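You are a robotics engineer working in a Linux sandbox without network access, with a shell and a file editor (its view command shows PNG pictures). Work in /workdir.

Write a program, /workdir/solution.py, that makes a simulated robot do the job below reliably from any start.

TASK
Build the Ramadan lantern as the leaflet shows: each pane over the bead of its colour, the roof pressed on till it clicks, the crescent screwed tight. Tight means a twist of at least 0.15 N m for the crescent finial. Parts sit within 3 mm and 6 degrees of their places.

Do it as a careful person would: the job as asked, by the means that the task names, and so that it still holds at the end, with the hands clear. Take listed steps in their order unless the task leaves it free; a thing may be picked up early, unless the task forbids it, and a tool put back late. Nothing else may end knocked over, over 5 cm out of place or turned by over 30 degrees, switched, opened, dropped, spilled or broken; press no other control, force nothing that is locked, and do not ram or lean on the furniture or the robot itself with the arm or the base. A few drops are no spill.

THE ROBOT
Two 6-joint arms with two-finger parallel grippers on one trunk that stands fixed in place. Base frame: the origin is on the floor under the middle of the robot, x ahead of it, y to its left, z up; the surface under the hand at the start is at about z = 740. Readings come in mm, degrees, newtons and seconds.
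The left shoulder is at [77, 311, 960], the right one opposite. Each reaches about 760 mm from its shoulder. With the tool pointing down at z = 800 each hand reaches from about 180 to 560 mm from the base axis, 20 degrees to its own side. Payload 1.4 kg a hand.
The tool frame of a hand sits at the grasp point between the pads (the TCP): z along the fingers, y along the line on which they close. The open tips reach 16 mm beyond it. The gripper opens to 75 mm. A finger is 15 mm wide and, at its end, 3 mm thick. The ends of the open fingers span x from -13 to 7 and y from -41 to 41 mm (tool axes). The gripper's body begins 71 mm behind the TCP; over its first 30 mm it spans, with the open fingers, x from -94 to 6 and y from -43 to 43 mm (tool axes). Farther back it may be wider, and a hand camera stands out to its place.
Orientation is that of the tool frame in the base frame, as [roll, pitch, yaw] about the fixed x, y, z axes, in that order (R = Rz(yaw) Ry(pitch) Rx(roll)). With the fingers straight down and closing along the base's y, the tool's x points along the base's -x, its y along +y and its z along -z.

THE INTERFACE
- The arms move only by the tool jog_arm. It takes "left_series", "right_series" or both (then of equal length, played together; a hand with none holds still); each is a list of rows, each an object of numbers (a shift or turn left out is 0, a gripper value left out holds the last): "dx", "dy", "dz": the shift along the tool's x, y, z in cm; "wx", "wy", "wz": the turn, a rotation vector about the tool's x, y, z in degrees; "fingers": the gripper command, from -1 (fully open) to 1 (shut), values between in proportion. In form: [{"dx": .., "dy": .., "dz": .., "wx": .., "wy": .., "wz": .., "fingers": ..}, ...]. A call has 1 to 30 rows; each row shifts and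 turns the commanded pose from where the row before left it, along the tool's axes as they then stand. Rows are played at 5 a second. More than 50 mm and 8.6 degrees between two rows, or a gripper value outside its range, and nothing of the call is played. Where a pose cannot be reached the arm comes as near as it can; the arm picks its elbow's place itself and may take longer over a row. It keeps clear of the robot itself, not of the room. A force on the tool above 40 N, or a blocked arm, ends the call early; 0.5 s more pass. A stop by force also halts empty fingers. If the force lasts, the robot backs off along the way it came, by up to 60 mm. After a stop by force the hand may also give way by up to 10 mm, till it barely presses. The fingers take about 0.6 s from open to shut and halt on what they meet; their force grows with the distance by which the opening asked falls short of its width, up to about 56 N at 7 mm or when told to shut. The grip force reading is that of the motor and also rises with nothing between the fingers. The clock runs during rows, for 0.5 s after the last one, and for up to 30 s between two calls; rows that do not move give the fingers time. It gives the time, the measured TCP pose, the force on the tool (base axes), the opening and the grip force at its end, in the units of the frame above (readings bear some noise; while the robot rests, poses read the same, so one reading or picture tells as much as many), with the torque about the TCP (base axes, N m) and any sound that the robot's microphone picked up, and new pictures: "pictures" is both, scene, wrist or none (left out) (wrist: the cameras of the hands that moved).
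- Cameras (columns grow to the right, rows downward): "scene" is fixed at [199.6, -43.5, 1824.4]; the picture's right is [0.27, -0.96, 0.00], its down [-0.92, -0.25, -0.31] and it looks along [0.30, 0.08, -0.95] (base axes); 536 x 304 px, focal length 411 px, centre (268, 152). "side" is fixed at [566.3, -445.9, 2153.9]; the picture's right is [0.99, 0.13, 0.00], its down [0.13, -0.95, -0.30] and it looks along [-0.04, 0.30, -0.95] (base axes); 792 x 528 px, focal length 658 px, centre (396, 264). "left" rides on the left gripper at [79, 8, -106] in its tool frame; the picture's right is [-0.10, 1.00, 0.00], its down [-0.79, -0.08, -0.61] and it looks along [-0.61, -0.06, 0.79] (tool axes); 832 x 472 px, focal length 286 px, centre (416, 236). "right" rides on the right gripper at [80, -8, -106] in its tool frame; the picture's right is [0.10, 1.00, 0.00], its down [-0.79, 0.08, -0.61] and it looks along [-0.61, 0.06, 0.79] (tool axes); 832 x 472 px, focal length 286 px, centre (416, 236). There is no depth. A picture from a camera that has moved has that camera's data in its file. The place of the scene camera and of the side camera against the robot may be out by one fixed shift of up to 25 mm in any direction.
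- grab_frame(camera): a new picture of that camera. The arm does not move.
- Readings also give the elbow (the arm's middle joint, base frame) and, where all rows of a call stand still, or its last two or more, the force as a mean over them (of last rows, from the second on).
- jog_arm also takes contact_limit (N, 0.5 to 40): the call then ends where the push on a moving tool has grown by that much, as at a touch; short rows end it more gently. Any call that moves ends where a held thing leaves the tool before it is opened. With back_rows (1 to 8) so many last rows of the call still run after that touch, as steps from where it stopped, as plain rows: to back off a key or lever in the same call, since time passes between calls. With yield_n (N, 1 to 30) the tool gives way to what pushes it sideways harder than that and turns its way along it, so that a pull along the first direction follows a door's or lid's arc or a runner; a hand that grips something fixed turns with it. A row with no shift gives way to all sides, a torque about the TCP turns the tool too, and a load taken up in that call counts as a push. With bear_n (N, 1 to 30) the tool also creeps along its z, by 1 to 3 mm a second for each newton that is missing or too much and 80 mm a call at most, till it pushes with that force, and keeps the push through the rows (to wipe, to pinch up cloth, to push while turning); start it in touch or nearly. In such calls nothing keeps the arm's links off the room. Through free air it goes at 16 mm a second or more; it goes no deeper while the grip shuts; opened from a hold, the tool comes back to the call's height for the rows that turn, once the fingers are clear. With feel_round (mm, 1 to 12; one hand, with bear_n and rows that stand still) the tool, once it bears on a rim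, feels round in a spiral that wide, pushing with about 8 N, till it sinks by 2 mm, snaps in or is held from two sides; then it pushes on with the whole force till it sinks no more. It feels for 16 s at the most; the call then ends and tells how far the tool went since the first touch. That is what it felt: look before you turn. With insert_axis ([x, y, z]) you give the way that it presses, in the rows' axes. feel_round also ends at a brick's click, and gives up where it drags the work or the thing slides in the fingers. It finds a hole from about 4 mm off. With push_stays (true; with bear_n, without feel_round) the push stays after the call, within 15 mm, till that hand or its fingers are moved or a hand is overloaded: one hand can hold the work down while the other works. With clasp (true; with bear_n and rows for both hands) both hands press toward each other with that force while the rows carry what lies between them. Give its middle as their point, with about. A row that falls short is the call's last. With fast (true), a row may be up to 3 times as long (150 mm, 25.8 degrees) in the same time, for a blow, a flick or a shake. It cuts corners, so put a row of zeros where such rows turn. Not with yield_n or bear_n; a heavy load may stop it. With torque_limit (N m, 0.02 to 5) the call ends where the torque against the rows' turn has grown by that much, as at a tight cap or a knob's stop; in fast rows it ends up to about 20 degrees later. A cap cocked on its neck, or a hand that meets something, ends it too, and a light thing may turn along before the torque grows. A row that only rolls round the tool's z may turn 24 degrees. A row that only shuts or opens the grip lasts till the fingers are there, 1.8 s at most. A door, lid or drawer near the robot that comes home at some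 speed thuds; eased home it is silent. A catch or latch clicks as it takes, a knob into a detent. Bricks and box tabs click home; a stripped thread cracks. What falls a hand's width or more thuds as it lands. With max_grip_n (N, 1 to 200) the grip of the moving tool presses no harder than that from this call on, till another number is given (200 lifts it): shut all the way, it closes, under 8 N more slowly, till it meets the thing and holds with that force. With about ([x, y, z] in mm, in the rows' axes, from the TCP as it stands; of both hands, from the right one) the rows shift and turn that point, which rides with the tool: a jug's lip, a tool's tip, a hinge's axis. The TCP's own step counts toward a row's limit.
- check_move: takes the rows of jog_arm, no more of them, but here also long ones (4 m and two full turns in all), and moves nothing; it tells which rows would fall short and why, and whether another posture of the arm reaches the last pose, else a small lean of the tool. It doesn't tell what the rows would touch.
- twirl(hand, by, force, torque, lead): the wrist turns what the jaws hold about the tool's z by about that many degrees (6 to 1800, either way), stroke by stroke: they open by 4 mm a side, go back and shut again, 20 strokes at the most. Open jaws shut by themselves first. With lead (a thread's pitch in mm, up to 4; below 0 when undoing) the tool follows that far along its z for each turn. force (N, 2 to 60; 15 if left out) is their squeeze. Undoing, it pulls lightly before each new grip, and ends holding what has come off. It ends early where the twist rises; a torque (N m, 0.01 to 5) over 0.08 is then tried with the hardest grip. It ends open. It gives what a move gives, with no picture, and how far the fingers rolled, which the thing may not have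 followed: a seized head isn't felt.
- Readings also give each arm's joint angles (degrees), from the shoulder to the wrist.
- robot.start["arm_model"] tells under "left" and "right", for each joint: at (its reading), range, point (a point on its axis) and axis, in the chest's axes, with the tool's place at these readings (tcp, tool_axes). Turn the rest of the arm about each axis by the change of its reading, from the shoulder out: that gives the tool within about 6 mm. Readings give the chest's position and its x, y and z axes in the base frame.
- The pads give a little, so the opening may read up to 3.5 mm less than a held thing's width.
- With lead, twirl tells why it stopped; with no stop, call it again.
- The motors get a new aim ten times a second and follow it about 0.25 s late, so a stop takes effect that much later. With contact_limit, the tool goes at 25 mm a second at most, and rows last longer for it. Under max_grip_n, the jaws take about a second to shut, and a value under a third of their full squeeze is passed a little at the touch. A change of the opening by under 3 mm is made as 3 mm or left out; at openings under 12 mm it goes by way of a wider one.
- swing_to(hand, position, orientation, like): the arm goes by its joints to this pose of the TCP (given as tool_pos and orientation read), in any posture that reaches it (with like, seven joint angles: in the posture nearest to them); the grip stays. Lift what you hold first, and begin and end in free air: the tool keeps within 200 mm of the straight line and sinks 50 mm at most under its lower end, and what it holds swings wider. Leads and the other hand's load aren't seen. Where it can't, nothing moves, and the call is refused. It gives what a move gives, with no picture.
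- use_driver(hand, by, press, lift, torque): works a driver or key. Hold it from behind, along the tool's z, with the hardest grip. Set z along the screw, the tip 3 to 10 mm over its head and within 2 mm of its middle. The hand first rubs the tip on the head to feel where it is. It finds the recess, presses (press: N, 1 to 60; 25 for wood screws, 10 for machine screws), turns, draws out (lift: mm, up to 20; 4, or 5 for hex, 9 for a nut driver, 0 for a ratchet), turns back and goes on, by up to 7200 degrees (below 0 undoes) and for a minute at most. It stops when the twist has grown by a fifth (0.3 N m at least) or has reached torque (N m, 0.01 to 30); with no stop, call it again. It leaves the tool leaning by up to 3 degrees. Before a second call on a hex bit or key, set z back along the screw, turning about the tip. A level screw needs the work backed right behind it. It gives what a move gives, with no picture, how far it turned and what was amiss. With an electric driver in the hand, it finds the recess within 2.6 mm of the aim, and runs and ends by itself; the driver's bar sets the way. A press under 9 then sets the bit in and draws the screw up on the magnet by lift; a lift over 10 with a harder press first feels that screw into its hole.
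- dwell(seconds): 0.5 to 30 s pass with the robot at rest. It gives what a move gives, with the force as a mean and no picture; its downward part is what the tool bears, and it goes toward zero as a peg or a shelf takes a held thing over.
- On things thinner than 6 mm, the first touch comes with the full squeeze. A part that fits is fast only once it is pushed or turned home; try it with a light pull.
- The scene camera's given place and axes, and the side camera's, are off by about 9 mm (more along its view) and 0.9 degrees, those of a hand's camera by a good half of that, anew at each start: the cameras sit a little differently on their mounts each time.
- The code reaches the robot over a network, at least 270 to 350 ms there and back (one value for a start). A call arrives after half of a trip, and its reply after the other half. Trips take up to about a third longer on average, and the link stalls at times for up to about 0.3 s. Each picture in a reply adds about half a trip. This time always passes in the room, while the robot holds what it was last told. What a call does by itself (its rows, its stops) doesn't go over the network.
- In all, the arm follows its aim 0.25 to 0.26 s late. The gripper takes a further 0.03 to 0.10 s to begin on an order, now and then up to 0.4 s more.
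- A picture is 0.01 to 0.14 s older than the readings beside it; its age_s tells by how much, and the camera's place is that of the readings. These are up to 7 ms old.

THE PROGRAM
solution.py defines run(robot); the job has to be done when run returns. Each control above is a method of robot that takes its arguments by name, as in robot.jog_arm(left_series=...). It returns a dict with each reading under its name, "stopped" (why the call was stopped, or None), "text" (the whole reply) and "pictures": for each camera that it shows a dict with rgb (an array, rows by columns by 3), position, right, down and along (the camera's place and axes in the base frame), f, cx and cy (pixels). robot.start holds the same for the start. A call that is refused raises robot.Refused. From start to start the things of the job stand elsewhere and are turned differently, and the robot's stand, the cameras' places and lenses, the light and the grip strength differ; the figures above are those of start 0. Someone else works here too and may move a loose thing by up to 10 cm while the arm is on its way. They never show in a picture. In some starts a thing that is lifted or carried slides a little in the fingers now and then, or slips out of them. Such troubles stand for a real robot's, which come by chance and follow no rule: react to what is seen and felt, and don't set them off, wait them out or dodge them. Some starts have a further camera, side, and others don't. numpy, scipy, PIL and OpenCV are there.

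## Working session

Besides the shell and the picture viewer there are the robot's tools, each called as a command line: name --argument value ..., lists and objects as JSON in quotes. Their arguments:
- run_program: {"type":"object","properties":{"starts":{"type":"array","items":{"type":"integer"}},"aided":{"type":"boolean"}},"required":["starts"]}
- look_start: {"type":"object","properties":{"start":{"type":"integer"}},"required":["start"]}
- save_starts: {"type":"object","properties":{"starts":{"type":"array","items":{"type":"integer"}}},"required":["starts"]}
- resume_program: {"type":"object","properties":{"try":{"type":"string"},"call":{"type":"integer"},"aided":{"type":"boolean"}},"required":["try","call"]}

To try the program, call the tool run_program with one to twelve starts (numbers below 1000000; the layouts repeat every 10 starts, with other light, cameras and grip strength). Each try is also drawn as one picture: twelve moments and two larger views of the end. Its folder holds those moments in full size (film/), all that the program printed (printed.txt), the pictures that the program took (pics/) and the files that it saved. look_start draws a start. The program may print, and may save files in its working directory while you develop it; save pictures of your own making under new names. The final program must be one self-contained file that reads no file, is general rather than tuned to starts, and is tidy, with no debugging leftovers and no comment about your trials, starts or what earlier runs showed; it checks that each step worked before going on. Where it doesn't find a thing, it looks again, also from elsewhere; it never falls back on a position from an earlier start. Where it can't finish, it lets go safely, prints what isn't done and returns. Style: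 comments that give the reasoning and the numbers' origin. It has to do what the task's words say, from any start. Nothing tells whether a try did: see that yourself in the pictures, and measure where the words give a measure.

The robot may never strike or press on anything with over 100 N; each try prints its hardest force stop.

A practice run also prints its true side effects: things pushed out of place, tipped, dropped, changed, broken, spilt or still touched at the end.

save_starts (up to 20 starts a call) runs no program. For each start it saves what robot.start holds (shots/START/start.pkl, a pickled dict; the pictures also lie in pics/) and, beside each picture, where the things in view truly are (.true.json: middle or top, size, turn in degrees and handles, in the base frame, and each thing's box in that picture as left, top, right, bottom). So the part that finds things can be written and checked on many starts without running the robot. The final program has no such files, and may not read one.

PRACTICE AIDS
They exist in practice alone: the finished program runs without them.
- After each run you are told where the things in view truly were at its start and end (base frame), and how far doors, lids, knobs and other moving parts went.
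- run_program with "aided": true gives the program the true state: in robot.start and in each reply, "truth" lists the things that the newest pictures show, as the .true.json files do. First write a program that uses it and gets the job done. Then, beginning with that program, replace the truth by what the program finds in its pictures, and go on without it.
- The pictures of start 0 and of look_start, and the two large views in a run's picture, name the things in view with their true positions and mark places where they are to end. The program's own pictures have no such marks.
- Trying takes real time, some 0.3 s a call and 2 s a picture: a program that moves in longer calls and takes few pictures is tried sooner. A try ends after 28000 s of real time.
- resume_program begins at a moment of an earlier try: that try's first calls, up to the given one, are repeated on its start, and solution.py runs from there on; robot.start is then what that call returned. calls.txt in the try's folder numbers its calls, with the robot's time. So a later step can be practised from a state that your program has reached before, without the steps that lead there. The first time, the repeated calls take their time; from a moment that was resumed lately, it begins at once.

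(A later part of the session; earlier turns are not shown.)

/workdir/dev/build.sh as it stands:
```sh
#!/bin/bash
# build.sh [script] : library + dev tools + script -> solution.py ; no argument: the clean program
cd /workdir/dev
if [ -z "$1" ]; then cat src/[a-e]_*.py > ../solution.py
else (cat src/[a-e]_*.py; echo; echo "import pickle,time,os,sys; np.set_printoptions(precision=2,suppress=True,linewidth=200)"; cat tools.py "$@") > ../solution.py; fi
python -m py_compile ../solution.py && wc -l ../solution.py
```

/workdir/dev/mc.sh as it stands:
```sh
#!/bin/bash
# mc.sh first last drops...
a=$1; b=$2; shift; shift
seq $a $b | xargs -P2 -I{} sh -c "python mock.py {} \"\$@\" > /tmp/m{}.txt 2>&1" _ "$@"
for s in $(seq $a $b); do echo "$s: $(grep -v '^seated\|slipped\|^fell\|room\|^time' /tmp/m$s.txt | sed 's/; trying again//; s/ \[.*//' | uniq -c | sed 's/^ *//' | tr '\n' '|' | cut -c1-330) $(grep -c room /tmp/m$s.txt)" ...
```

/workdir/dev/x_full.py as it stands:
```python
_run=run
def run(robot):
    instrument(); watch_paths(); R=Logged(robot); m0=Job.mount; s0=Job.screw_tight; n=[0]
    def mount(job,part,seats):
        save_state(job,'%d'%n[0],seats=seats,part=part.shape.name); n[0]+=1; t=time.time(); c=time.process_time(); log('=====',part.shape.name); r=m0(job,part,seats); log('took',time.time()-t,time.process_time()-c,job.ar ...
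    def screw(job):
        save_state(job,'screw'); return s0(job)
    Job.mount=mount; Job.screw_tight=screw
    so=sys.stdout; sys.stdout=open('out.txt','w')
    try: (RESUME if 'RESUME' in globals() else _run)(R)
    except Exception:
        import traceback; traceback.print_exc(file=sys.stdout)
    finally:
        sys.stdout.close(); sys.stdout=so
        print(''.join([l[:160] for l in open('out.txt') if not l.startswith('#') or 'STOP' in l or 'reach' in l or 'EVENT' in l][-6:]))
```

View /workdir/pics/m.png

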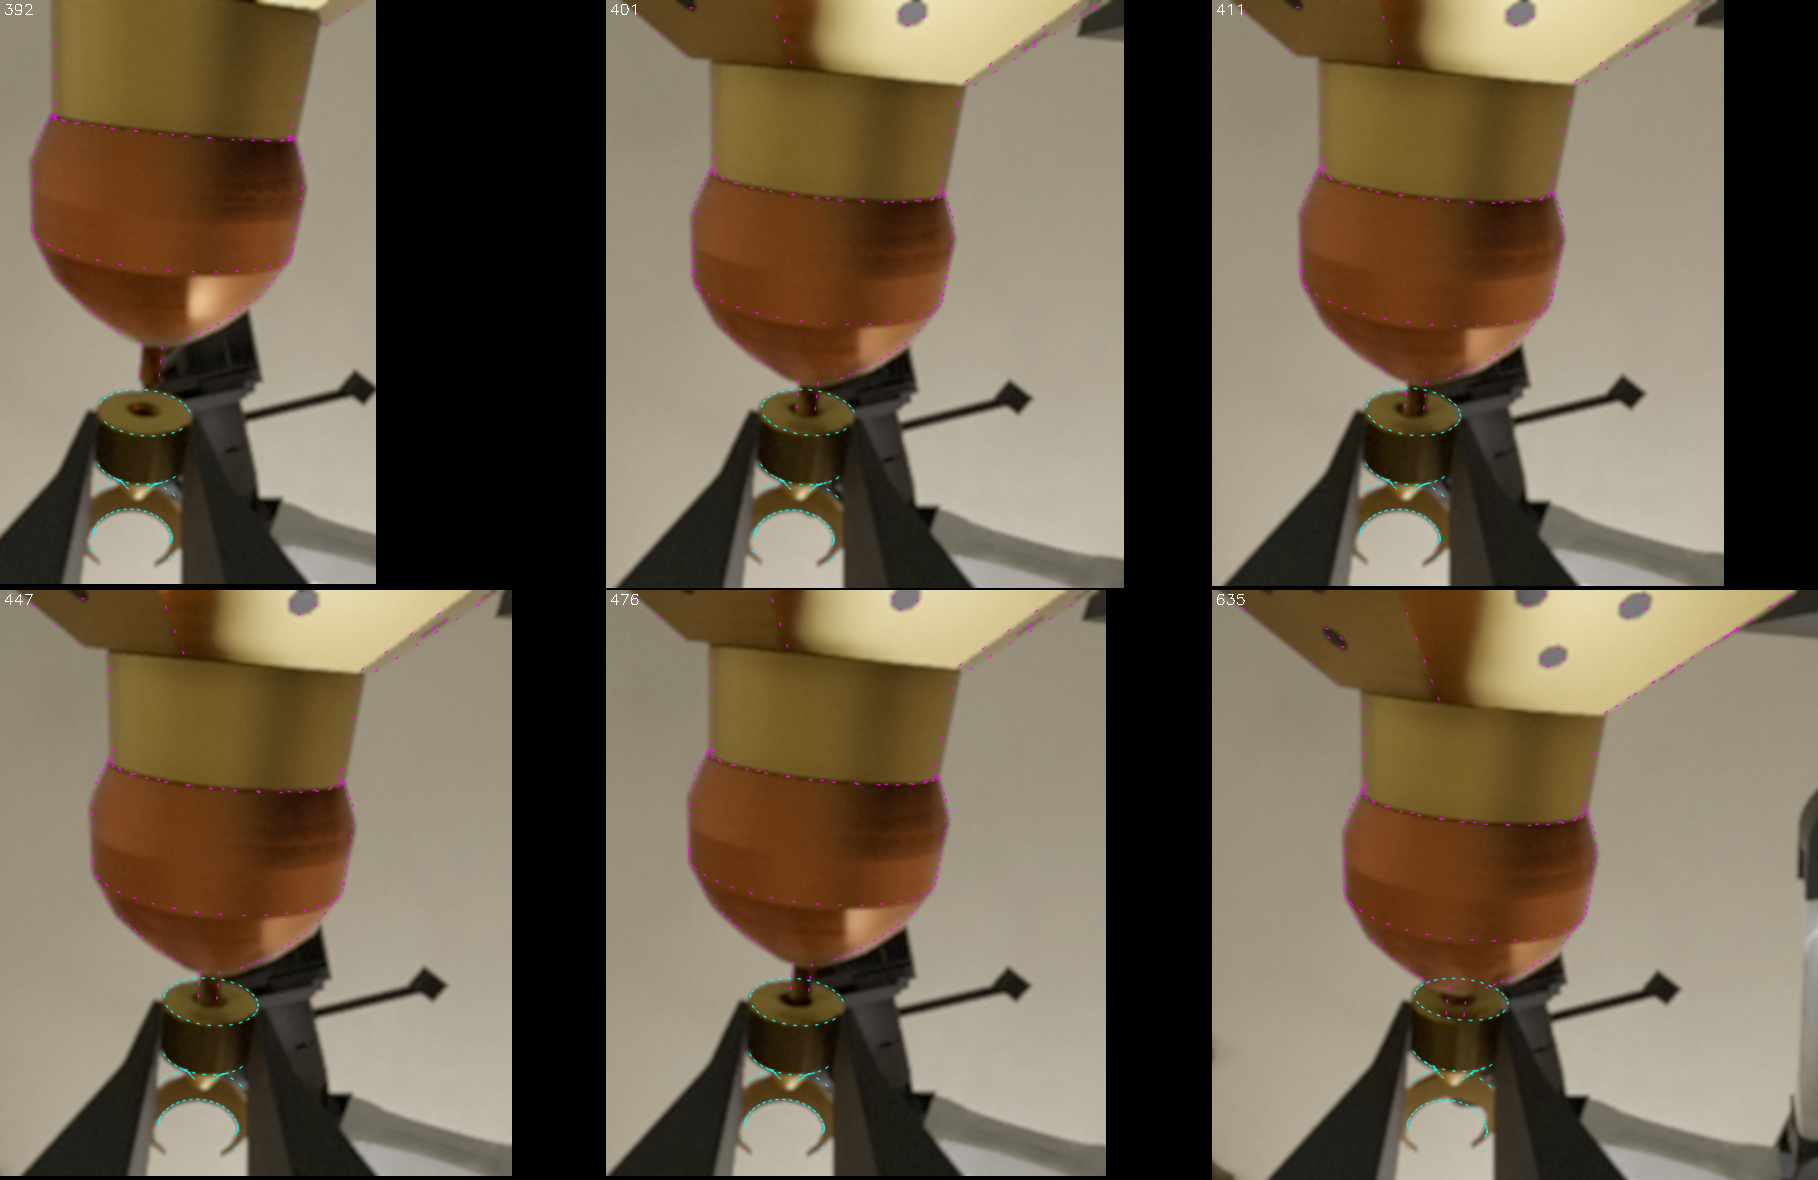

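```bash
cd /workdir/dev; time ./mc.sh 0 9 blue candle roof dome finial; ./build.sh x_full.py; rm -rf src_v11; cp -r src src_v11
```

```text
0: 2 laid candle|1 passed from left|1 laid roof|1 The lantern is built.| 0
1: 1 laid candle|1 passed from left|1 laid dome|1 laid finial|1 The lantern is built.| 0
2: 1 laid candle|2 blue pane: the fingers missed it|1 drag|1 passed from left|1 laid dome|1 The lantern is built.| 0
3: 1 laid candle|2 blue pane: the fingers missed it|1 drag|1 passed from left|1 laid blue pane|1 laid roof|1 laid finial|1 The lantern is built.| 0
4: 1 laid candle|2 blue pane: the fingers missed it|1 drag|1 passed from left|1 laid roof|1 laid dome|1 The lantern is built.| 1
5: 1 candle: it is no longer where it was|1 laid candle|1 passed from left|3 roof: the lantern is not where it was|1 laid roof|1 laid dome|1 The lantern is built.| 1
6: 1 Stopped, as it lies out of reach. Not done: candle, red pane, red pane, green pane, green pane, blue pane, blue pane, roof, dome, finial, screwing.| 0
7: 1 candle: it is no longer where it was|1 laid candle|1 passed from left|1 laid roof|1 laid dome|1 The lantern is built.| 0
8: 1 laid candle|1 blue pane: it is not in its place|1 drag|1 passed from right|1 laid roof|1 laid dome|1 The lantern is built.| 0
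9: 1 passed from left|1 Stopped, as it lies out of reach. Not done: dome, finial, screwing.| 0
2216 ../solution.py
real	4m17.401s
user	8m20.971s
sys	0m1.570s
```

run_program --starts '[330,331,332,333,334,335,336,337,338,339,344,347]'

```text
start 330: the program ran to its end; ended at 1263 s after 606 calls; force stops 0; side effects: none; picture: runs/043_start330/film.png
truly, at the start (base frame, mm): lantern frame middle [550.0, 26.0, 804.0], turned -114.0 degrees; tall wax candle middle [460.0, 317.0, 795.0], turned -82.0 degrees; red pane middle [524.0, 326.0, 803.0], turned -82.0 degrees; green pane middle [513.0, 402.0, 803.0], turned -82.0 degrees; blue pane middle [535.0, 251.0, 803.0], turned -82.0 degrees; red pane middle [585.0, 412.0, 803.0], turned -82.0 degrees; green pane middle [607.0, 262.0, 803.0], turned -82.0 degrees; blue pane middle [596.0, 337.0, 803.0], turned -82.0 degrees; copper dome middle [562.0, -397.0, 773.0], turned 117.0 degrees; lantern roof middle [513.0, -251.0, 808.0], turned -111.0 degrees; crescent finial middle [427.0, -448.0, 749.0], turned 22.0 degrees; roof board middle [493.0, -281.0, 746.0], turned -77.0 degrees; pane board middle [529.0, 327.0, 756.0], turned -82.0 degrees
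truly, at the end (base frame, mm): lantern frame middle [319.0, 28.0, 804.0], turned -137.0 degrees; tall wax candle middle [319.0, 29.0, 807.0], turned -68.0 degrees; red pane middle [284.0, 67.0, 815.0], turned -137.0 degrees; green pane middle [269.0, 17.0, 815.0], turned -77.0 degrees; blue pane middle [304.0, -21.0, 815.0], turned 163.0 degrees; red pane middle [354.0, -10.0, 815.0], turned -137.0 degrees; green pane middle [370.0, 40.0, 815.0], turned -77.0 degrees; blue pane middle [334.0, 78.0, 815.0], turned 163.0 degrees; copper dome middle [319.0, 28.0, 937.0], turned 177.0 degrees; lantern roof middle [319.0, 28.0, 916.0], turned -77.0 degrees; crescent finial middle [319.0, 28.0, 985.0], turned 138.0 degrees; roof board middle [495.0, -279.0, 746.0], turned -76.0 degrees; pane board middle [529.0, 327.0, 756.0], turned -82.0 degrees
candle: it would not go in; trying again
finial: it would not go in; trying again
#591 STOP stopped in row 13 (left hand): the torque grew by the amount asked; the commanded pose is now the measured one
The lantern is built.

start 331: the program ran to its end; ended at 1086 s after 501 calls; force stops 0; side effects: none; picture: runs/043_start331/film.png
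truly, at the start (base frame, mm): lantern frame middle [557.0, 27.0, 804.0], turned 81.0 degrees; tall wax candle middle [405.0, 374.0, 795.0], turned -91.0 degrees; red pane middle [470.0, 373.0, 803.0], turned -91.0 degrees; green pane middle [471.0, 449.0, 803.0], turned -91.0 degrees; blue pane middle [469.0, 297.0, 803.0], turned -91.0 degrees; red pane middle [544.0, 448.0, 803.0], turned -91.0 degrees; green pane middle [542.0, 296.0, 803.0], turned -91.0 degrees; blue pane middle [543.0, 372.0, 803.0], turned -91.0 degrees; copper dome middle [504.0, -382.0, 768.0], turned 42.0 degrees; lantern roof middle [492.0, -185.0, 808.0], turned -87.0 degrees; crescent finial middle [432.0, -379.0, 756.0], turned 9.0 degrees; roof board middle [495.0, -237.0, 746.0], turned -87.0 degrees; pane board middle [475.0, 373.0, 756.0], turned -91.0 degrees
truly, at the end (base frame, mm): lantern frame middle [291.0, -12.0, 804.0], turned 86.0 degrees; tall wax candle middle [291.0, -11.0, 807.0], turned -155.0 degrees; red pane middle [239.0, -7.0, 815.0], turned -95.0 degrees; green pane middle [262.0, -55.0, 815.0], turned 146.0 degrees; blue pane middle [269.0, 35.0, 815.0], turned -155.0 degrees; red pane middle [343.0, -16.0, 815.0], turned -94.0 degrees; green pane middle [320.0, 31.0, 815.0], turned 146.0 degrees; blue pane middle [313.0, -59.0, 815.0], turned -154.0 degrees; copper dome middle [292.0, -12.0, 937.0], turned 117.0 degrees; lantern roof middle [291.0, -12.0, 916.0], turned -34.0 degrees; crescent finial middle [291.0, -12.0, 985.0], turned 126.0 degrees; pane board middle [475.0, 373.0, 756.0], turned -91.0 degrees; roof board middle [495.0, -237.0, 746.0], turned -87.0 degrees
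finial: the lantern is not where it was; trying again
#442 STOP stopped in row 4 (right hand): the torque grew by the amount asked; the commanded pose is now the measured one
#479 STOP stopped in row 29 (right hand): the torque grew by the amount asked; the commanded pose is now the measured one
The lantern is built.

start 332: the program ran to its end; ended at 1130 s after 515 calls; force stops 0; side effects: none; picture: runs/043_start332/film.png
truly, at the start (base frame, mm): lantern frame middle [526.0, -15.0, 804.0], turned 114.0 degrees; tall wax candle middle [459.0, 323.0, 795.0], turned -84.0 degrees; red pane middle [524.0, 330.0, 803.0], turned -84.0 degrees; green pane middle [516.0, 406.0, 803.0], turned -84.0 degrees; blue pane middle [531.0, 255.0, 803.0], turned -84.0 degrees; red pane middle [588.0, 413.0, 803.0], turned -84.0 degrees; green pane middle [604.0, 262.0, 803.0], turned -84.0 degrees; blue pane middle [596.0, 338.0, 803.0], turned -84.0 degrees; copper dome middle [436.0, -422.0, 768.0], turned -24.0 degrees; lantern roof middle [486.0, -247.0, 808.0], turned 139.0 degrees; crescent finial middle [510.0, -383.0, 761.0], turned -16.0 degrees; pane board middle [529.0, 331.0, 756.0], turned -84.0 degrees; roof board middle [535.0, -300.0, 746.0], turned -90.0 degrees
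truly, at the end (base frame, mm): lantern frame middle [323.0, 6.0, 804.0], turned 99.0 degrees; tall wax candle middle [323.0, 7.0, 807.0], turned -135.0 degrees; red pane middle [272.0, -1.0, 815.0], turned -81.0 degrees; green pane middle [305.0, -42.0, 815.0], turned 159.0 degrees; blue pane middle [291.0, 47.0, 815.0], turned -141.0 degrees; red pane middle [375.0, 14.0, 815.0], turned -81.0 degrees; green pane middle [342.0, 55.0, 815.0], turned 160.0 degrees; blue pane middle [356.0, -34.0, 815.0], turned -141.0 degrees; copper dome middle [324.0, 7.0, 937.0], turned 77.0 degrees; lantern roof middle [323.0, 6.0, 916.0], turned 159.0 degrees; crescent finial middle [323.0, 6.0, 985.0], turned 125.0 degrees; pane board middle [529.0, 331.0, 756.0], turned -84.0 degrees; roof board middle [535.0, -300.0, 746.0], turned -90.0 degrees
#500 STOP stopped in row 3 (right hand): the torque grew by the amount asked; the commanded pose is now the measured one
The lantern is built.

start 333: the program ran to its end; ended at 1028 s after 485 calls; force stops 0; side effects: none; picture: runs/043_start333/film.png
truly, at the start (base frame, mm): lantern frame middle [564.0, -31.0, 804.0], turned -11.0 degrees; tall wax candle middle [406.0, 275.0, 795.0], turned -80.0 degrees; red pane middle [470.0, 286.0, 803.0], turned -80.0 degrees; green pane middle [457.0, 361.0, 803.0], turned -80.0 degrees; blue pane middle [483.0, 212.0, 803.0], turned -80.0 degrees; red pane middle [529.0, 374.0, 803.0], turned -80.0 degrees; green pane middle [555.0, 224.0, 803.0], turned -80.0 degrees; blue pane middle [542.0, 299.0, 803.0], turned -80.0 degrees; copper dome middle [515.0, -321.0, 773.0], turned -173.0 degrees; lantern roof middle [401.0, -477.0, 803.0], turned -64.0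 degrees; crescent finial middle [378.0, -323.0, 753.0], turned 56.0 degrees; pane board middle [475.0, 287.0, 756.0], turned -80.0 degrees; roof board middle [485.0, -346.0, 746.0], turned -84.0 degrees
truly, at the end (base frame, mm): lantern frame middle [318.0, 31.0, 804.0], turned -17.0 degrees; tall wax candle middle [318.0, 32.0, 807.0], turned -127.0 degrees; red pane middle [303.0, -18.0, 815.0], turned 163.0 degrees; green pane middle [283.0, 70.0, 815.0], turned -137.0 degrees; blue pane middle [267.0, 20.0, 815.0], turned -77.0 degrees; red pane middle [333.0, 81.0, 815.0], turned 162.0 degrees; green pane middle [353.0, -7.0, 815.0], turned -138.0 degrees; blue pane middle [369.0, 43.0, 815.0], turned -78.0 degrees; copper dome middle [318.0, 31.0, 937.0], turned -130.0 degrees; lantern roof middle [318.0, 31.0, 916.0], turned 43.0 degrees; crescent finial middle [318.0, 31.0, 985.0], turned 119.0 degrees; pane board middle [475.0, 287.0, 756.0], turned -80.0 degrees; roof board middle [485.0, -346.0, 746.0], turned -84.0 degrees
#467 STOP stopped in row 15 (left hand): the torque grew by the amount asked; the commanded pose is now the measured one
The lantern is built.

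start 334: the program ran to its end; ended at 1136 s after 524 calls; force stops 0; side effects: none; picture: runs/043_start334/film.png
truly, at the start (base frame, mm): lantern frame middle [516.0, -16.0, 804.0], turned 88.0 degrees; tall wax candle middle [412.0, 324.0, 795.0], turned -85.0 degrees; red pane middle [477.0, 330.0, 803.0], turned -85.0 degrees; green pane middle [470.0, 406.0, 803.0], turned -85.0 degrees; blue pane middle [483.0, 254.0, 803.0], turned -85.0 degrees; red pane middle [543.0, 412.0, 803.0], turned -85.0 degrees; green pane middle [556.0, 261.0, 803.0], turned -85.0 degrees; blue pane middle [549.0, 336.0, 803.0], turned -85.0 degrees; copper dome middle [518.0, -421.0, 773.0], turned -132.0 degrees; lantern roof middle [396.0, -270.0, 808.0], turned -59.0 degrees; crescent finial middle [384.0, -438.0, 749.0], turned -109.0 degrees; pane board middle [482.0, 331.0, 756.0], turned -85.0 degrees; roof board middle [485.0, -300.0, 746.0], turned -90.0 degrees
truly, at the end (base frame, mm): lantern frame middle [317.0, 11.0, 804.0], turned 99.0 degrees; tall wax candle middle [317.0, 11.0, 807.0], turned -74.0 degrees; red pane middle [265.0, 3.0, 815.0], turned -81.0 degrees; green pane middle [298.0, -38.0, 815.0], turned 158.0 degrees; blue pane middle [284.0, 52.0, 815.0], turned -141.0 degrees; red pane middle [368.0, 19.0, 815.0], turned -81.0 degrees; green pane middle [336.0, 59.0, 815.0], turned 159.0 degrees; blue pane middle [349.0, -30.0, 815.0], turned -141.0 degrees; copper dome middle [317.0, 11.0, 937.0], turned -64.0 degrees; lantern roof middle [317.0, 11.0, 916.0], turned -22.0 degrees; crescent finial middle [317.0, 11.0, 985.0], turned 147.0 degrees; pane board middle [481.0, 331.0, 756.0], turned -85.0 degrees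; roof board middle [485.0, -300.0, 746.0], turned -90.0 degrees
#508 STOP stopped in row 27 (right hand): the torque grew by the amount asked; the commanded pose is now the measured one
The lantern is built.

start 335: the program ran to its end; ended at 1160 s after 529 calls; force stops 0; side effects: none; picture: runs/043_start335/film.png
truly, at the start (base frame, mm): lantern frame middle [521.0, -134.0, 804.0], turned -140.0 degrees; tall wax candle middle [452.0, 175.0, 795.0], turned -91.0 degrees; red pane middle [517.0, 174.0, 803.0], turned -91.0 degrees; green pane middle [518.0, 250.0, 803.0], turned -91.0 degrees; blue pane middle [516.0, 98.0, 803.0], turned -91.0 degrees; red pane middle [591.0, 249.0, 803.0], turned -91.0 degrees; green pane middle [589.0, 97.0, 803.0], turned -91.0 degrees; blue pane middle [590.0, 173.0, 803.0], turned -91.0 degrees; copper dome middle [596.0, -596.0, 768.0], turned 47.0 degrees; lantern roof middle [465.0, -392.0, 808.0], turned 127.0 degrees; crescent finial middle [426.0, -553.0, 749.0], turned -10.0 degrees; roof board middle [535.0, -450.0, 746.0], turned -90.0 degrees; pane board middle [522.0, 174.0, 756.0], turned -91.0 degrees
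truly, at the end (base frame, mm): lantern frame middle [324.0, 12.0, 804.0], turned -143.0 degrees; tall wax candle middle [324.0, 11.0, 807.0], turned -114.0 degrees; red pane middle [293.0, 54.0, 815.0], turned -143.0 degrees; green pane middle [272.0, 6.0, 815.0], turned -84.0 degrees; blue pane middle [303.0, -36.0, 815.0], turned 156.0 degrees; red pane middle [355.0, -30.0, 815.0], turned -143.0 degrees; green pane middle [376.0, 18.0, 815.0], turned -83.0 degrees; blue pane middle [344.0, 59.0, 815.0], turned 157.0 degrees; copper dome middle [324.0, 12.0, 937.0], turned 150.0 degrees; lantern roof middle [324.0, 12.0, 916.0], turned -143.0 degrees; crescent finial middle [324.0, 12.0, 985.0], turned 134.0 degrees; roof board middle [537.0, -450.0, 746.0], turned -90.0 degrees; pane board middle [522.0, 174.0, 756.0], turned -91.0 degrees
#514 STOP stopped in row 30 (right hand): the torque grew by the amount asked; the commanded pose is now the measured one
The lantern is built.

start 336: the program ran to its end; ended at 1089 s after 494 calls; force stops 0; side effects: none; picture: runs/043_start336/film.png
truly, at the start (base frame, mm): lantern frame middle [557.0, 13.0, 804.0], turned -72.0 degrees; tall wax candle middle [408.0, 305.0, 795.0], turned -94.0 degrees; red pane middle [473.0, 300.0, 803.0], turned -94.0 degrees; green pane middle [479.0, 376.0, 803.0], turned -94.0 degrees; blue pane middle [467.0, 224.0, 803.0], turned -94.0 degrees; red pane middle [552.0, 370.0, 803.0], turned -94.0 degrees; green pane middle [540.0, 218.0, 803.0], turned -94.0 degrees; blue pane middle [546.0, 294.0, 803.0], turned -94.0 degrees; copper dome middle [530.0, -418.0, 773.0], turned -118.0 degrees; lantern roof middle [393.0, -300.0, 807.0],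 turned -121.0 degrees; crescent finial middle [415.0, -485.0, 753.0], turned -129.0 degrees; pane board middle [478.0, 299.0, 756.0], turned -94.0 degrees; roof board middle [489.0, -359.0, 746.0], turned -97.0 degrees
truly, at the end (base frame, mm): lantern frame middle [316.0, 25.0, 804.0], turned -79.0 degrees; tall wax candle middle [317.0, 26.0, 807.0], turned 157.0 degrees; red pane middle [266.0, 15.0, 815.0], turned -79.0 degrees; green pane middle [300.0, -24.0, 815.0], turned 161.0 degrees; blue pane middle [282.0, 65.0, 815.0], turned -139.0 degrees; red pane middle [367.0, 36.0, 815.0], turned -79.0 degrees; green pane middle [333.0, 75.0, 815.0], turned 161.0 degrees; blue pane middle [350.0, -14.0, 815.0], turned -138.0 degrees; copper dome middle [317.0, 26.0, 937.0], turned -49.0 degrees; lantern roof middle [316.0, 25.0, 916.0], turned -79.0 degrees; crescent finial middle [316.0, 25.0, 985.0], turned 38.0 degrees; pane board middle [478.0, 299.0, 756.0], turned -94.0 degrees; roof board middle [490.0, -358.0, 746.0], turned -97.0 degrees
#479 STOP stopped in row 16 (right hand): the torque grew by the amount asked; the commanded pose is now the measured one
The lantern is built.

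start 337: the program ran to its end; ended at 1142 s after 512 calls; force stops 0; side effects: none; picture: runs/043_start337/film.png
truly, at the start (base frame, mm): lantern frame middle [420.0, -155.0, 804.0], turned 116.0 degrees; tall wax candle middle [412.0, 203.0, 795.0], turned -86.0 degrees; red pane middle [477.0, 208.0, 803.0], turned -86.0 degrees; green pane middle [472.0, 284.0, 803.0], turned -86.0 degrees; blue pane middle [483.0, 132.0, 803.0], turned -86.0 degrees; red pane middle [545.0, 289.0, 803.0], turned -86.0 degrees; green pane middle [555.0, 137.0, 803.0], turned -86.0 degrees; blue pane middle [550.0, 213.0, 803.0], turned -86.0 degrees; copper dome middle [504.0, -575.0, 773.0], turned 171.0 degrees; lantern roof middle [505.0, -422.0, 808.0], turned -101.0 degrees; crescent finial middle [410.0, -515.0, 761.0], turned -166.0 degrees; pane board middle [482.0, 208.0, 756.0], turned -86.0 degrees; roof board middle [496.0, -473.0, 746.0], turned -101.0 degrees
truly, at the end (base frame, mm): lantern frame middle [301.0, -5.0, 804.0], turned 100.0 degrees; tall wax candle middle [301.0, -4.0, 807.0], turned -119.0 degrees; red pane middle [250.0, -14.0, 815.0], turned -80.0 degrees; green pane middle [283.0, -54.0, 815.0], turned 160.0 degrees; blue pane middle [267.0, 35.0, 815.0], turned -140.0 degrees; red pane middle [352.0, 4.0, 815.0], turned -80.0 degrees; green pane middle [319.0, 44.0, 815.0], turned 160.0 degrees; blue pane middle [334.0, -44.0, 815.0], turned -140.0 degrees; copper dome middle [301.0, -4.0, 937.0], turned -106.0 degrees; lantern roof middle [301.0, -5.0, 916.0], turned -79.0 degrees; crescent finial middle [301.0, -5.0, 985.0], turned 179.0 degrees; roof board middle [496.0, -473.0, 746.0], turned -101.0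 degrees; pane board middle [482.0, 208.0, 756.0], turned -86.0 degrees
#276 STOP stopped in row 6 (right hand): the held thing left the tool; the commanded pose is now the measured one
roof: stopped in row 6 (right hand): the held thing left the tool; the commanded pose is now the measured one; trying again
#437 STOP stopped in row 11 (right hand): the torque grew by the amount asked; the commanded pose is now the measured one
#450 STOP stopped in row 6 (right hand): the torque grew by the amount asked; the commanded pose is now the measured one
#494 STOP stopped in row 21 (right hand): the torque grew by the amount asked; the commanded pose is now the measured one
The lantern is built.

start 338: the program ran to its end; ended at 1104 s after 519 calls; force stops 0; side effects: none; picture: runs/043_start338/film.png
truly, at the start (base frame, mm): lantern frame middle [464.0, -145.0, 804.0], turned 147.0 degrees; tall wax candle middle [406.0, 188.0, 795.0], turned -85.0 degrees; red pane middle [471.0, 194.0, 803.0], turned -85.0 degrees; green pane middle [464.0, 269.0, 803.0], turned -85.0 degrees; blue pane middle [478.0, 118.0, 803.0], turned -85.0 degrees; red pane middle [537.0, 276.0, 803.0], turned -85.0 degrees; green pane middle [550.0, 124.0, 803.0], turned -85.0 degrees; blue pane middle [544.0, 200.0, 803.0], turned -85.0 degrees; copper dome middle [549.0, -572.0, 773.0], turned 25.0 degrees; lantern roof middle [436.0, -395.0, 808.0], turned 145.0 degrees; crescent finial middle [576.0, -412.0, 753.0], turned -105.0 degrees; roof board middle [482.0, -452.0, 746.0], turned -95.0 degrees; pane board middle [476.0, 194.0, 756.0], turned -85.0 degrees
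truly, at the end (base frame, mm): lantern frame middle [301.0, 9.0, 804.0], turned 157.0 degrees; tall wax candle middle [301.0, 10.0, 807.0], turned -124.0 degrees; red pane middle [281.0, -39.0, 815.0], turned 157.0 degrees; green pane middle [270.0, 50.0, 815.0], turned -143.0 degrees; blue pane middle [250.0, 3.0, 815.0], turned -83.0 degrees; red pane middle [321.0, 57.0, 815.0], turned 157.0 degrees; green pane middle [333.0, -32.0, 815.0], turned -143.0 degrees; blue pane middle [353.0, 15.0, 815.0], turned -82.0 degrees; copper dome middle [301.0, 9.0, 937.0], turned 121.0 degrees; lantern roof middle [301.0, 9.0, 916.0], turned -143.0 degrees; crescent finial middle [301.0, 9.0, 985.0], turned 52.0 degrees; roof board middle [481.0, -451.0, 746.0], turned -95.0 degrees; pane board middle [476.0, 194.0, 756.0], turned -85.0 degrees
#445 STOP stopped in row 4 (right hand): the torque grew by the amount asked; the commanded pose is now the measured one
#456 STOP stopped in row 3 (right hand): the torque grew by the amount asked; the commanded pose is now the measured one
#504 STOP stopped in row 13 (right hand): the torque grew by the amount asked; the commanded pose is now the measured one
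The lantern is built.

start 339: the program ran to its end; ended at 1089 s after 489 calls; force stops 0; side effects: none; picture: runs/043_start339/film.png
truly, at the start (base frame, mm): lantern frame middle [527.0, -68.0, 804.0], turned 47.0 degrees; tall wax candle middle [411.0, 290.0, 795.0], turned -81.0 degrees; red pane middle [476.0, 300.0, 803.0], turned -81.0 degrees; green pane middle [464.0, 375.0, 803.0], turned -81.0 degrees; blue pane middle [488.0, 225.0, 803.0], turned -81.0 degrees; red pane middle [536.0, 387.0, 803.0], turned -81.0 degrees; green pane middle [560.0, 237.0, 803.0], turned -81.0 degrees; blue pane middle [548.0, 312.0, 803.0], turned -81.0 degrees; copper dome middle [508.0, -488.0, 768.0], turned 89.0 degrees; lantern roof middle [517.0, -289.0, 808.0], turned -174.0 degrees; crescent finial middle [408.0, -404.0, 757.0], turned -56.0 degrees; pane board middle [481.0, 301.0, 756.0], turned -81.0 degrees; roof board middle [501.0, -339.0, 746.0], turned -94.0 degrees
truly, at the end (base frame, mm): lantern frame middle [313.0, 13.0, 804.0], turned 38.0 degrees; tall wax candle middle [313.0, 13.0, 807.0], turned -134.0 degrees; red pane middle [281.0, 54.0, 815.0], turned -142.0 degrees; green pane middle [262.0, 6.0, 815.0], turned -81.0 degrees; blue pane middle [293.0, -35.0, 815.0], turned 159.0 degrees; red pane middle [346.0, -28.0, 815.0], turned -141.0 degrees; green pane middle [365.0, 21.0, 815.0], turned -82.0 degrees; blue pane middle [332.0, 62.0, 815.0], turned 158.0 degrees; copper dome middle [313.0, 12.0, 937.0], turned -171.0 degrees; lantern roof middle [313.0, 13.0, 916.0], turned -142.0 degrees; crescent finial middle [313.0, 13.0, 985.0], turned 86.0 degrees; pane board middle [481.0, 301.0, 756.0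], turned -81.0 degrees; roof board middle [501.0, -339.0, 746.0], turned -94.0 degrees
#470 STOP stopped in row 6 (right hand): the torque grew by the amount asked; the commanded pose is now the measured one
The lantern is built.

start 344: the program ran to its end; ended at 1156 s after 533 calls; force stops 0; side effects: none; picture: runs/043_start344/film.png
truly, at the start (base frame, mm): lantern frame middle [516.0, -16.0, 804.0], turned 88.0 degrees; tall wax candle middle [412.0, 324.0, 795.0], turned -85.0 degrees; red pane middle [477.0, 330.0, 803.0], turned -85.0 degrees; green pane middle [470.0, 406.0, 803.0], turned -85.0 degrees; blue pane middle [483.0, 254.0, 803.0], turned -85.0 degrees; red pane middle [543.0, 412.0, 803.0], turned -85.0 degrees; green pane middle [556.0, 261.0, 803.0], turned -85.0 degrees; blue pane middle [549.0, 336.0, 803.0], turned -85.0 degrees; copper dome middle [518.0, -421.0, 773.0], turned -132.0 degrees; lantern roof middle [396.0, -270.0, 808.0], turned -59.0 degrees; crescent finial middle [384.0, -438.0, 749.0], turned -109.0 degrees; pane board middle [482.0, 331.0, 756.0], turned -85.0 degrees; roof board middle [485.0, -300.0, 746.0], turned -90.0 degrees
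truly, at the end (base frame, mm): lantern frame middle [316.0, 12.0, 804.0], turned 99.0 degrees; tall wax candle middle [316.0, 12.0, 807.0], turned -151.0 degrees; red pane middle [265.0, 4.0, 815.0], turned -81.0 degrees; green pane middle [297.0, -37.0, 815.0], turned 159.0 degrees; blue pane middle [283.0, 53.0, 815.0], turned -141.0 degrees; red pane middle [367.0, 20.0, 815.0], turned -81.0 degrees; green pane middle [334.0, 61.0, 815.0], turned 159.0 degrees; blue pane middle [349.0, -28.0, 815.0], turned -141.0 degrees; copper dome middle [316.0, 12.0, 937.0], turned -81.0 degrees; lantern roof middle [316.0, 12.0, 916.0], turned -22.0 degrees; crescent finial middle [316.0, 12.0, 985.0], turned 142.0 degrees; pane board middle [481.0, 331.0, 756.0], turned -85.0 degrees; roof board middle [485.0, -299.0, 746.0], turned -90.0 degrees
#516 STOP stopped in row 27 (right hand): the torque grew by the amount asked; the commanded pose is now the measured one
The lantern is built.

start 347: the program ran to its end; ended at 1079 s after 489 calls; force stops 0; side effects: none; picture: runs/043_start347/film.png
truly, at the start (base frame, mm): lantern frame middle [420.0, -155.0, 804.0], turned 116.0 degrees; tall wax candle middle [412.0, 203.0, 795.0], turned -86.0 degrees; red pane middle [477.0, 208.0, 803.0], turned -86.0 degrees; green pane middle [472.0, 284.0, 803.0], turned -86.0 degrees; blue pane middle [483.0, 132.0, 803.0], turned -86.0 degrees; red pane middle [545.0, 289.0, 803.0], turned -86.0 degrees; green pane middle [555.0, 137.0, 803.0], turned -86.0 degrees; blue pane middle [550.0, 213.0, 803.0], turned -86.0 degrees; copper dome middle [504.0, -575.0, 773.0], turned 171.0 degrees; lantern roof middle [505.0, -422.0, 808.0], turned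 -101.0 degrees; crescent finial middle [410.0, -515.0, 761.0], turned -166.0 degrees; pane board middle [482.0, 208.0, 756.0], turned -86.0 degrees; roof board middle [496.0, -473.0, 746.0], turned -101.0 degrees
truly, at the end (base frame, mm): lantern frame middle [305.0, 0.0, 804.0], turned 100.0 degrees; tall wax candle middle [305.0, 0.0, 807.0], turned -122.0 degrees; red pane middle [254.0, -9.0, 815.0], turned -80.0 degrees; green pane middle [287.0, -49.0, 815.0], turned 159.0 degrees; blue pane middle [271.0, 40.0, 815.0], turned -140.0 degrees; red pane middle [356.0, 8.0, 815.0], turned -80.0 degrees; green pane middle [322.0, 48.0, 815.0], turned 160.0 degrees; blue pane middle [337.0, -40.0, 815.0], turned -140.0 degrees; copper dome middle [305.0, 0.0, 937.0], turned -120.0 degrees; lantern roof middle [305.0, 0.0, 916.0], turned -21.0 degrees; crescent finial middle [305.0, 0.0, 985.0], turned 39.0 degrees; roof board middle [496.0, -473.0, 746.0], turned -101.0 degrees; pane board middle [482.0, 208.0, 756.0], turned -86.0 degrees
#432 STOP stopped in row 6 (right hand): the torque grew by the amount asked; the commanded pose is now the measured one
#475 STOP stopped in row 16 (right hand): the torque grew by the amount asked; the commanded pose is now the measured one
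The lantern is built.
```

```bash
cd /workdir/dev; grep -n "=====\|trying" /workdir/runs/043_start330/out.txt | cut -c1-100; n=$(grep -n "===== candle" /workdir/runs/043_start330/out.txt | head -1 | cut -d: -f1); tail -n +$n /workdir/runs/043_start330/out.txt | cut -c1-120 | grep -v "errors" | awk '/===== .* pane/{exit} {print}' | head -110
```

```text
32:#32 ===== candle
104:candle: it would not go in; trying again
133:#92 ===== red pane
159:#126 ===== red pane
185:#161 ===== green pane
211:#191 ===== green pane
237:#222 ===== blue pane
263:#258 ===== blue pane
289:#286 ===== roof
332:#327 ===== dome
358:#360 ===== finial
446:finial: it would not go in; trying again
#32 ===== candle
#33 spot candle 0.84 88 [443.6 320.9 754.9 | yaw -0.0 tilt 0.6]
#34 spot candle 0.82 88 [444.9 318.0 755.3 | yaw -0.0 tilt 1.0]
#34 plan 68.54 160.0 [ 0.  0. 76.] [-6.51 -1.79  1.57  0.18 -7.29  1.87]
#36 spot candle 0.86 88 [444.3 317.6 754.0 | yaw -0.0 tilt 1.0]
#36 plan 67.98 160.0 [ 0.  0. 76.] [ 1.01  0.15 -0.38  1.94 -0.05  5.12]
#37 spot candle 0.96 88 [444.5 318.7 752.3 | yaw -0.0 tilt 0.4]
#37 plan 68.02 160.0 [ 0.  0. 76.] [-1.27  0.86  0.48 -1.52  0.25 -4.73]
#43 short 0.64 False
#44 grip 19.0 [0.99 0.06 0.34]
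#45 turn 16.5 0
#46 held 0.95 82 True [ 0.16  0.02  0.7   0.36 -0.25 -0.27]
#46 follow 0.95 439 [306.2 26.5 740.8 | yaw -16.5 tilt 0.3]
#46 enter 20.29 [-1.05 -0.47 42.29 -0.48  0.   -0.15]
#47 held 0.88 83 False [ 0.44  0.03 -0.06  0.02  2.51 -0.  ]
#47 follow 0.95 428 [305.8 26.6 740.6 | yaw -16.5 tilt 0.2]
#47 enter 5.81 [-5.53 -0.61 27.81 -0.27  2.6  -0.22]
#48 held 0.95 83 True [-0.17  0.04  0.3   0.    0.11  0.  ]
#48 follow 0.94 436 [307.2 27.3 741.5 | yaw -16.3 tilt 0.4]
#48 enter 2.61 [ 3.61 -2.45 24.61 -0.37 -2.   -0.22]
#49 held 0.88 84 True [ 0.55  0.03 -0.11 -0.04  2.73  0.04]
#49 follow 0.94 443 [306.1 26.6 740.7 | yaw -16.5 tilt 0.2]
#49 enter 6.05 [-5.8  -0.89 28.05 -0.14  2.48  0.11]
#50 held 0.94 82 True [-0.21  0.01  0.33 -0.01  0.09  0.01]
#50 follow 0.93 435 [307.2 27.4 741.5 | yaw -16.2 tilt 0.4]
#50 enter 3.31 [ 4.33 -0.68 25.31  0.08 -2.17 -0.19]
#51 held 0.84 84 True [ 0.7   0.02 -0.16 -0.09  3.47  0.08]
#51 follow 0.95 427 [306.0 26.4 741.2 | yaw -16.5 tilt 0.2]
#51 enter 6.87 [-6.31 -0.48 28.87 -0.1   3.36  0.1 ]
#52 held 0.94 82 True [-0.22  0.02  0.37 -0.04  0.05  0.03]
#52 follow 0.94 436 [307.0 27.2 741.7 | yaw -16.3 tilt 0.4]
#52 enter 2.95 [ 5.19 -1.77 24.95 -0.25 -2.86 -0.15]
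#53 held 0.82 84 False [ 0.83 -0.02 -0.35 -0.22  3.71  0.17]
#53 follow 0.94 424 [306.0 26.6 741.1 | yaw -16.6 tilt 0.3]
#53 enter 6.88 [-6.32 -0.89 28.88 -0.16  3.4   0.12]
#54 held 0.94 82 True [-0.24  0.02  0.39 -0.02  0.15  0.02]
#54 follow 0.94 434 [307.3 27.4 741.5 | yaw -16.2 tilt 0.4]
#54 enter 3.21 [ 6.62 -1.48 25.21 -0.22 -3.29 -0.06]
#55 held 0.85 84 True [ 0.66  0.03 -0.18 -0.08  3.48  0.07]
#55 follow 0.95 425 [305.9 26.5 741.1 | yaw -16.5 tilt 0.3]
#55 enter 6.28 [-6.06 -0.4  28.28 -0.31  3.18  0.17]
#56 held 0.94 82 True [-0.2   0.02  0.35  0.01  0.16 -0.01]
#56 follow 0.95 416 [307.3 27.4 741.6 | yaw -16.3 tilt 0.4]
#56 enter 4.15 [ 6.24 -1.15 26.15 -0.35 -3.01 -0.17]
#57 held 0.87 84 True [ 0.53  0.   -0.12 -0.1   2.73  0.08]
#57 follow 0.94 428 [306.1 26.4 741.0 | yaw -16.5 tilt 0.2]
#57 enter 6.1 [-5.74 -0.26 28.1  -0.15  2.52  0.13]
#58 held 0.94 82 True [-0.22 -0.01  0.32 -0.06  0.24  0.04]
#58 follow 0.94 429 [307.4 27.7 741.5 | yaw -16.3 tilt 0.3]
#58 enter 2.66 [ 4.48 -1.04 24.66 -0.   -2.06 -0.17]
#59 held 0.87 84 True [ 0.7   0.05 -0.23 -0.04  3.36  0.04]
#59 follow 0.94 426 [305.8 26.4 741.1 | yaw -16.5 tilt 0.3]
#59 enter 6.9 [-6.2  -0.17 28.9  -0.32  2.92  0.25]
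#60 held 0.94 82 True [-0.13  0.02  0.25 -0.05  0.12  0.04]
#60 follow 0.94 436 [307.3 27.5 741.4 | yaw -16.2 tilt 0.3]
#60 enter 3.11 [ 5.02 -1.88 25.11 -0.19 -2.62 -0.28]
#61 held 0.84 85 True [ 0.61  0.03 -0.13 -0.11  3.61  0.09]
#61 follow 0.94 426 [305.6 26.4 740.8 | yaw -16.6 tilt 0.2]
#61 enter 7.09 [-5.64  0.22 29.09 -0.23  2.85  0.22]
#62 held 0.94 82 True [-0.17  0.02  0.31 -0.04  0.16  0.03]
#62 follow 0.94 436 [307.5 27.5 741.5 | yaw -16.3 tilt 0.3]
#62 enter 3.18 [ 5.66 -1.35 25.18 -0.1  -2.75 -0.25]
#63 held 0.86 84 True [ 0.69 -0.   -0.23 -0.14  3.09  0.11]
#63 follow 0.95 428 [305.8 26.3 740.8 | yaw -16.5 tilt 0.3]
#63 enter 6.5 [-6.19 -0.52 28.5  -0.15  2.87  0.11]
#64 held 0.95 82 True [-0.24  0.01  0.36 -0.06  0.19  0.04]
#64 follow 0.95 417 [307.4 27.5 741.5 | yaw -16.3 tilt 0.3]
#64 enter 2.13 [ 6.5  -2.36 24.13 -0.25 -2.6  -0.46]
#65 held 0.87 84 True [ 0.73  0.   -0.23 -0.1   3.3   0.08]
#65 follow 0.94 425 [305.8 26.5 740.9 | yaw -16.6 tilt 0.2]
#65 enter 6.85 [-6.42 -0.16 28.85 -0.22  2.92  0.22]
#66 held 0.95 82 True [-0.23  0.03  0.37 -0.03  0.16  0.03]
candle: it would not go in; trying again
#68 turn 16.25 0
#69 held 0.97 83 True [ 0.04  0.02  0.05 -0.08  0.23  0.06]
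#69 follow 0.9 465 [306.8 27.7 741.2 | yaw -16.3 tilt 0.3]
#69 enter 20.09 [-2.14 -2.96 42.09 -0.14 -0.25 -0.18]
#70 held 0.9 85 True [ 0.92  0.05 -0.37 -0.07  3.56  0.06]
#70 follow 0.9 426 [307.6 28.6 740.9 | yaw -16.2 tilt 0.3]
#70 enter 5.98 [-6.1  -0.68 27.98  0.14  3.47 -0.15]
#71 held 0.97 82 True [ 0.01  0.02  0.13 -0.08  0.17  0.06]
#71 follow 0.91 418 [306.6 26.8 741.5 | yaw -16.5 tilt 0.4]
#71 enter 4.53 [ 5.19  1.58 26.53  0.07 -2.85  0.22]
#72 held 0.86 85 True [ 1.01  0.05 -0.46 -0.11  3.73  0.09]
#72 follow 0.9 426 [307.9 28.6 741.4 | yaw -16.2 tilt 0.3]
#72 enter 7.34 [-6.61 -0.54 29.34  0.14  3.4  -0.21]
#73 held 0.96 83 True [ 0.03  0.03  0.12 -0.07  0.16  0.06]
#73 follow 0.91 415 [306.8 27.2 741.8 | yaw -16.4 tilt 0.3]
#73 enter 4.84 [ 6.22  0.71 26.84 -0.28 -3.32  0.22]
#74 held 0.97 83 True [-0.03  0.04  0.18 -0.08  0.28  0.06]
#74 follow 0.9 434 [307.8 28.4 741.3 | yaw -16.2 tilt 0.4]
#74 enter 6.96 [-0.63 -0.87 28.96  0.07 -0.03 -0.23]
#82 sunk [-0.24  0.71 -8.38]
#83 held 0.91 82 True [-0.09  0.05  0.23 -0.02  0.29  0.01]
#83 follow 0.87 400 [307.7 28.5 741.2 | yaw -16.2 tilt 0.3]
#83 enter -8.34 [-0.04  0.54 13.66  1.99  1.12 -0.36]
#88 down 1.12 [ 0.55  0.09  1.13  0.53  0.26 -0.04]
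#92 lantern 0.91 614 [308.5 27.9 740.6 | yaw -16.2 tilt 0.2]
#92 inspect 0.86 76 (1.0, array([-0.1 ,  0.46,  1.72, -0.49, -0.36,  0.  ]))
#92 took 267.96 8.91 208.6
#92 STATE 1
```

```bash
cd /workdir/dev; for s in 330 331 332 333 334 335 336 337 338 339 344 347; do f=/workdir/runs/043_start$s/out.txt; echo "$s sunk:$(grep -c sunk $f) $(grep twists $f | cut -d' ' -f3- | tr '\n' ' ')"; done
```

```text
330 sunk:20 [0.0, 0.14, 0.16, 0.16, 0.28, 0.27, 0.32, 0.29, 0.36, 0.36] 
331 sunk:10 [0.0, 0.0, 0.04, 0.06, 0.08] [0.0, 0.16, 0.2, 0.23, 0.23, 0.16, 0.24, 0.36, 0.32, 0.34, 0.3, 0.35, 0.3, 0.47, 0.22] 
332 sunk:14 [0.0, 0.12, 0.26, 0.26, 0.31, 0.27, 0.34, 0.29, 0.38, 0.47] 
333 sunk:11 [0.0, 0.08, 0.1, 0.12, 0.17, 0.18, 0.25, 0.22, 0.21, 0.25, 0.25, 0.33, 0.35] 
334 sunk:12 [0.0, 0.11, 0.11, 0.22, 0.26, 0.25, 0.29, 0.3, 0.24, 0.42, 0.41] 
335 sunk:14 [0.0, 0.13, 0.3, 0.16, 0.21, 0.41, 0.32, 0.2, 0.4, 0.44] 
336 sunk:11 [0.0, 0.13, 0.21, 0.21, 0.21, 0.29, 0.28, 0.3, 0.34, 0.41] 
337 sunk:11 [0.0, 0.06, 0.04, 0.03, 0.03] [0.0, 0.03, 0.07, 0.08, 0.06] [0.0, 0.1, 0.11, 0.11, 0.15, 0.17, 0.25, 0.26, 0.23, 0.27, 0.32, 0.33, 0.39] 
338 sunk:11 [0.0, 0.06, -0.02, 0.05, 0.05] [0.0, 0.07, 0.08, 0.06, 0.04] [0.0, 0.09, 0.26, 0.27, 0.26, 0.27, 0.27, 0.31, 0.35, 0.47] 
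339 sunk:14 [0.0, 0.07, 0.12, 0.12, 0.11, 0.15, 0.19, 0.15, 0.21, 0.22, 0.26, 0.31, 0.33, 0.35] 
344 sunk:11 [0.0, 0.12, 0.16, 0.16, 0.18, 0.28, 0.2, 0.27, 0.27, 0.3, 0.33, 0.37] 
347 sunk:13 [0.0, 0.03, 0.05, 0.04, 0.03] [0.0, 0.17, 0.17, 0.22, 0.24, 0.33, 0.29, 0.36, 0.36] 
```

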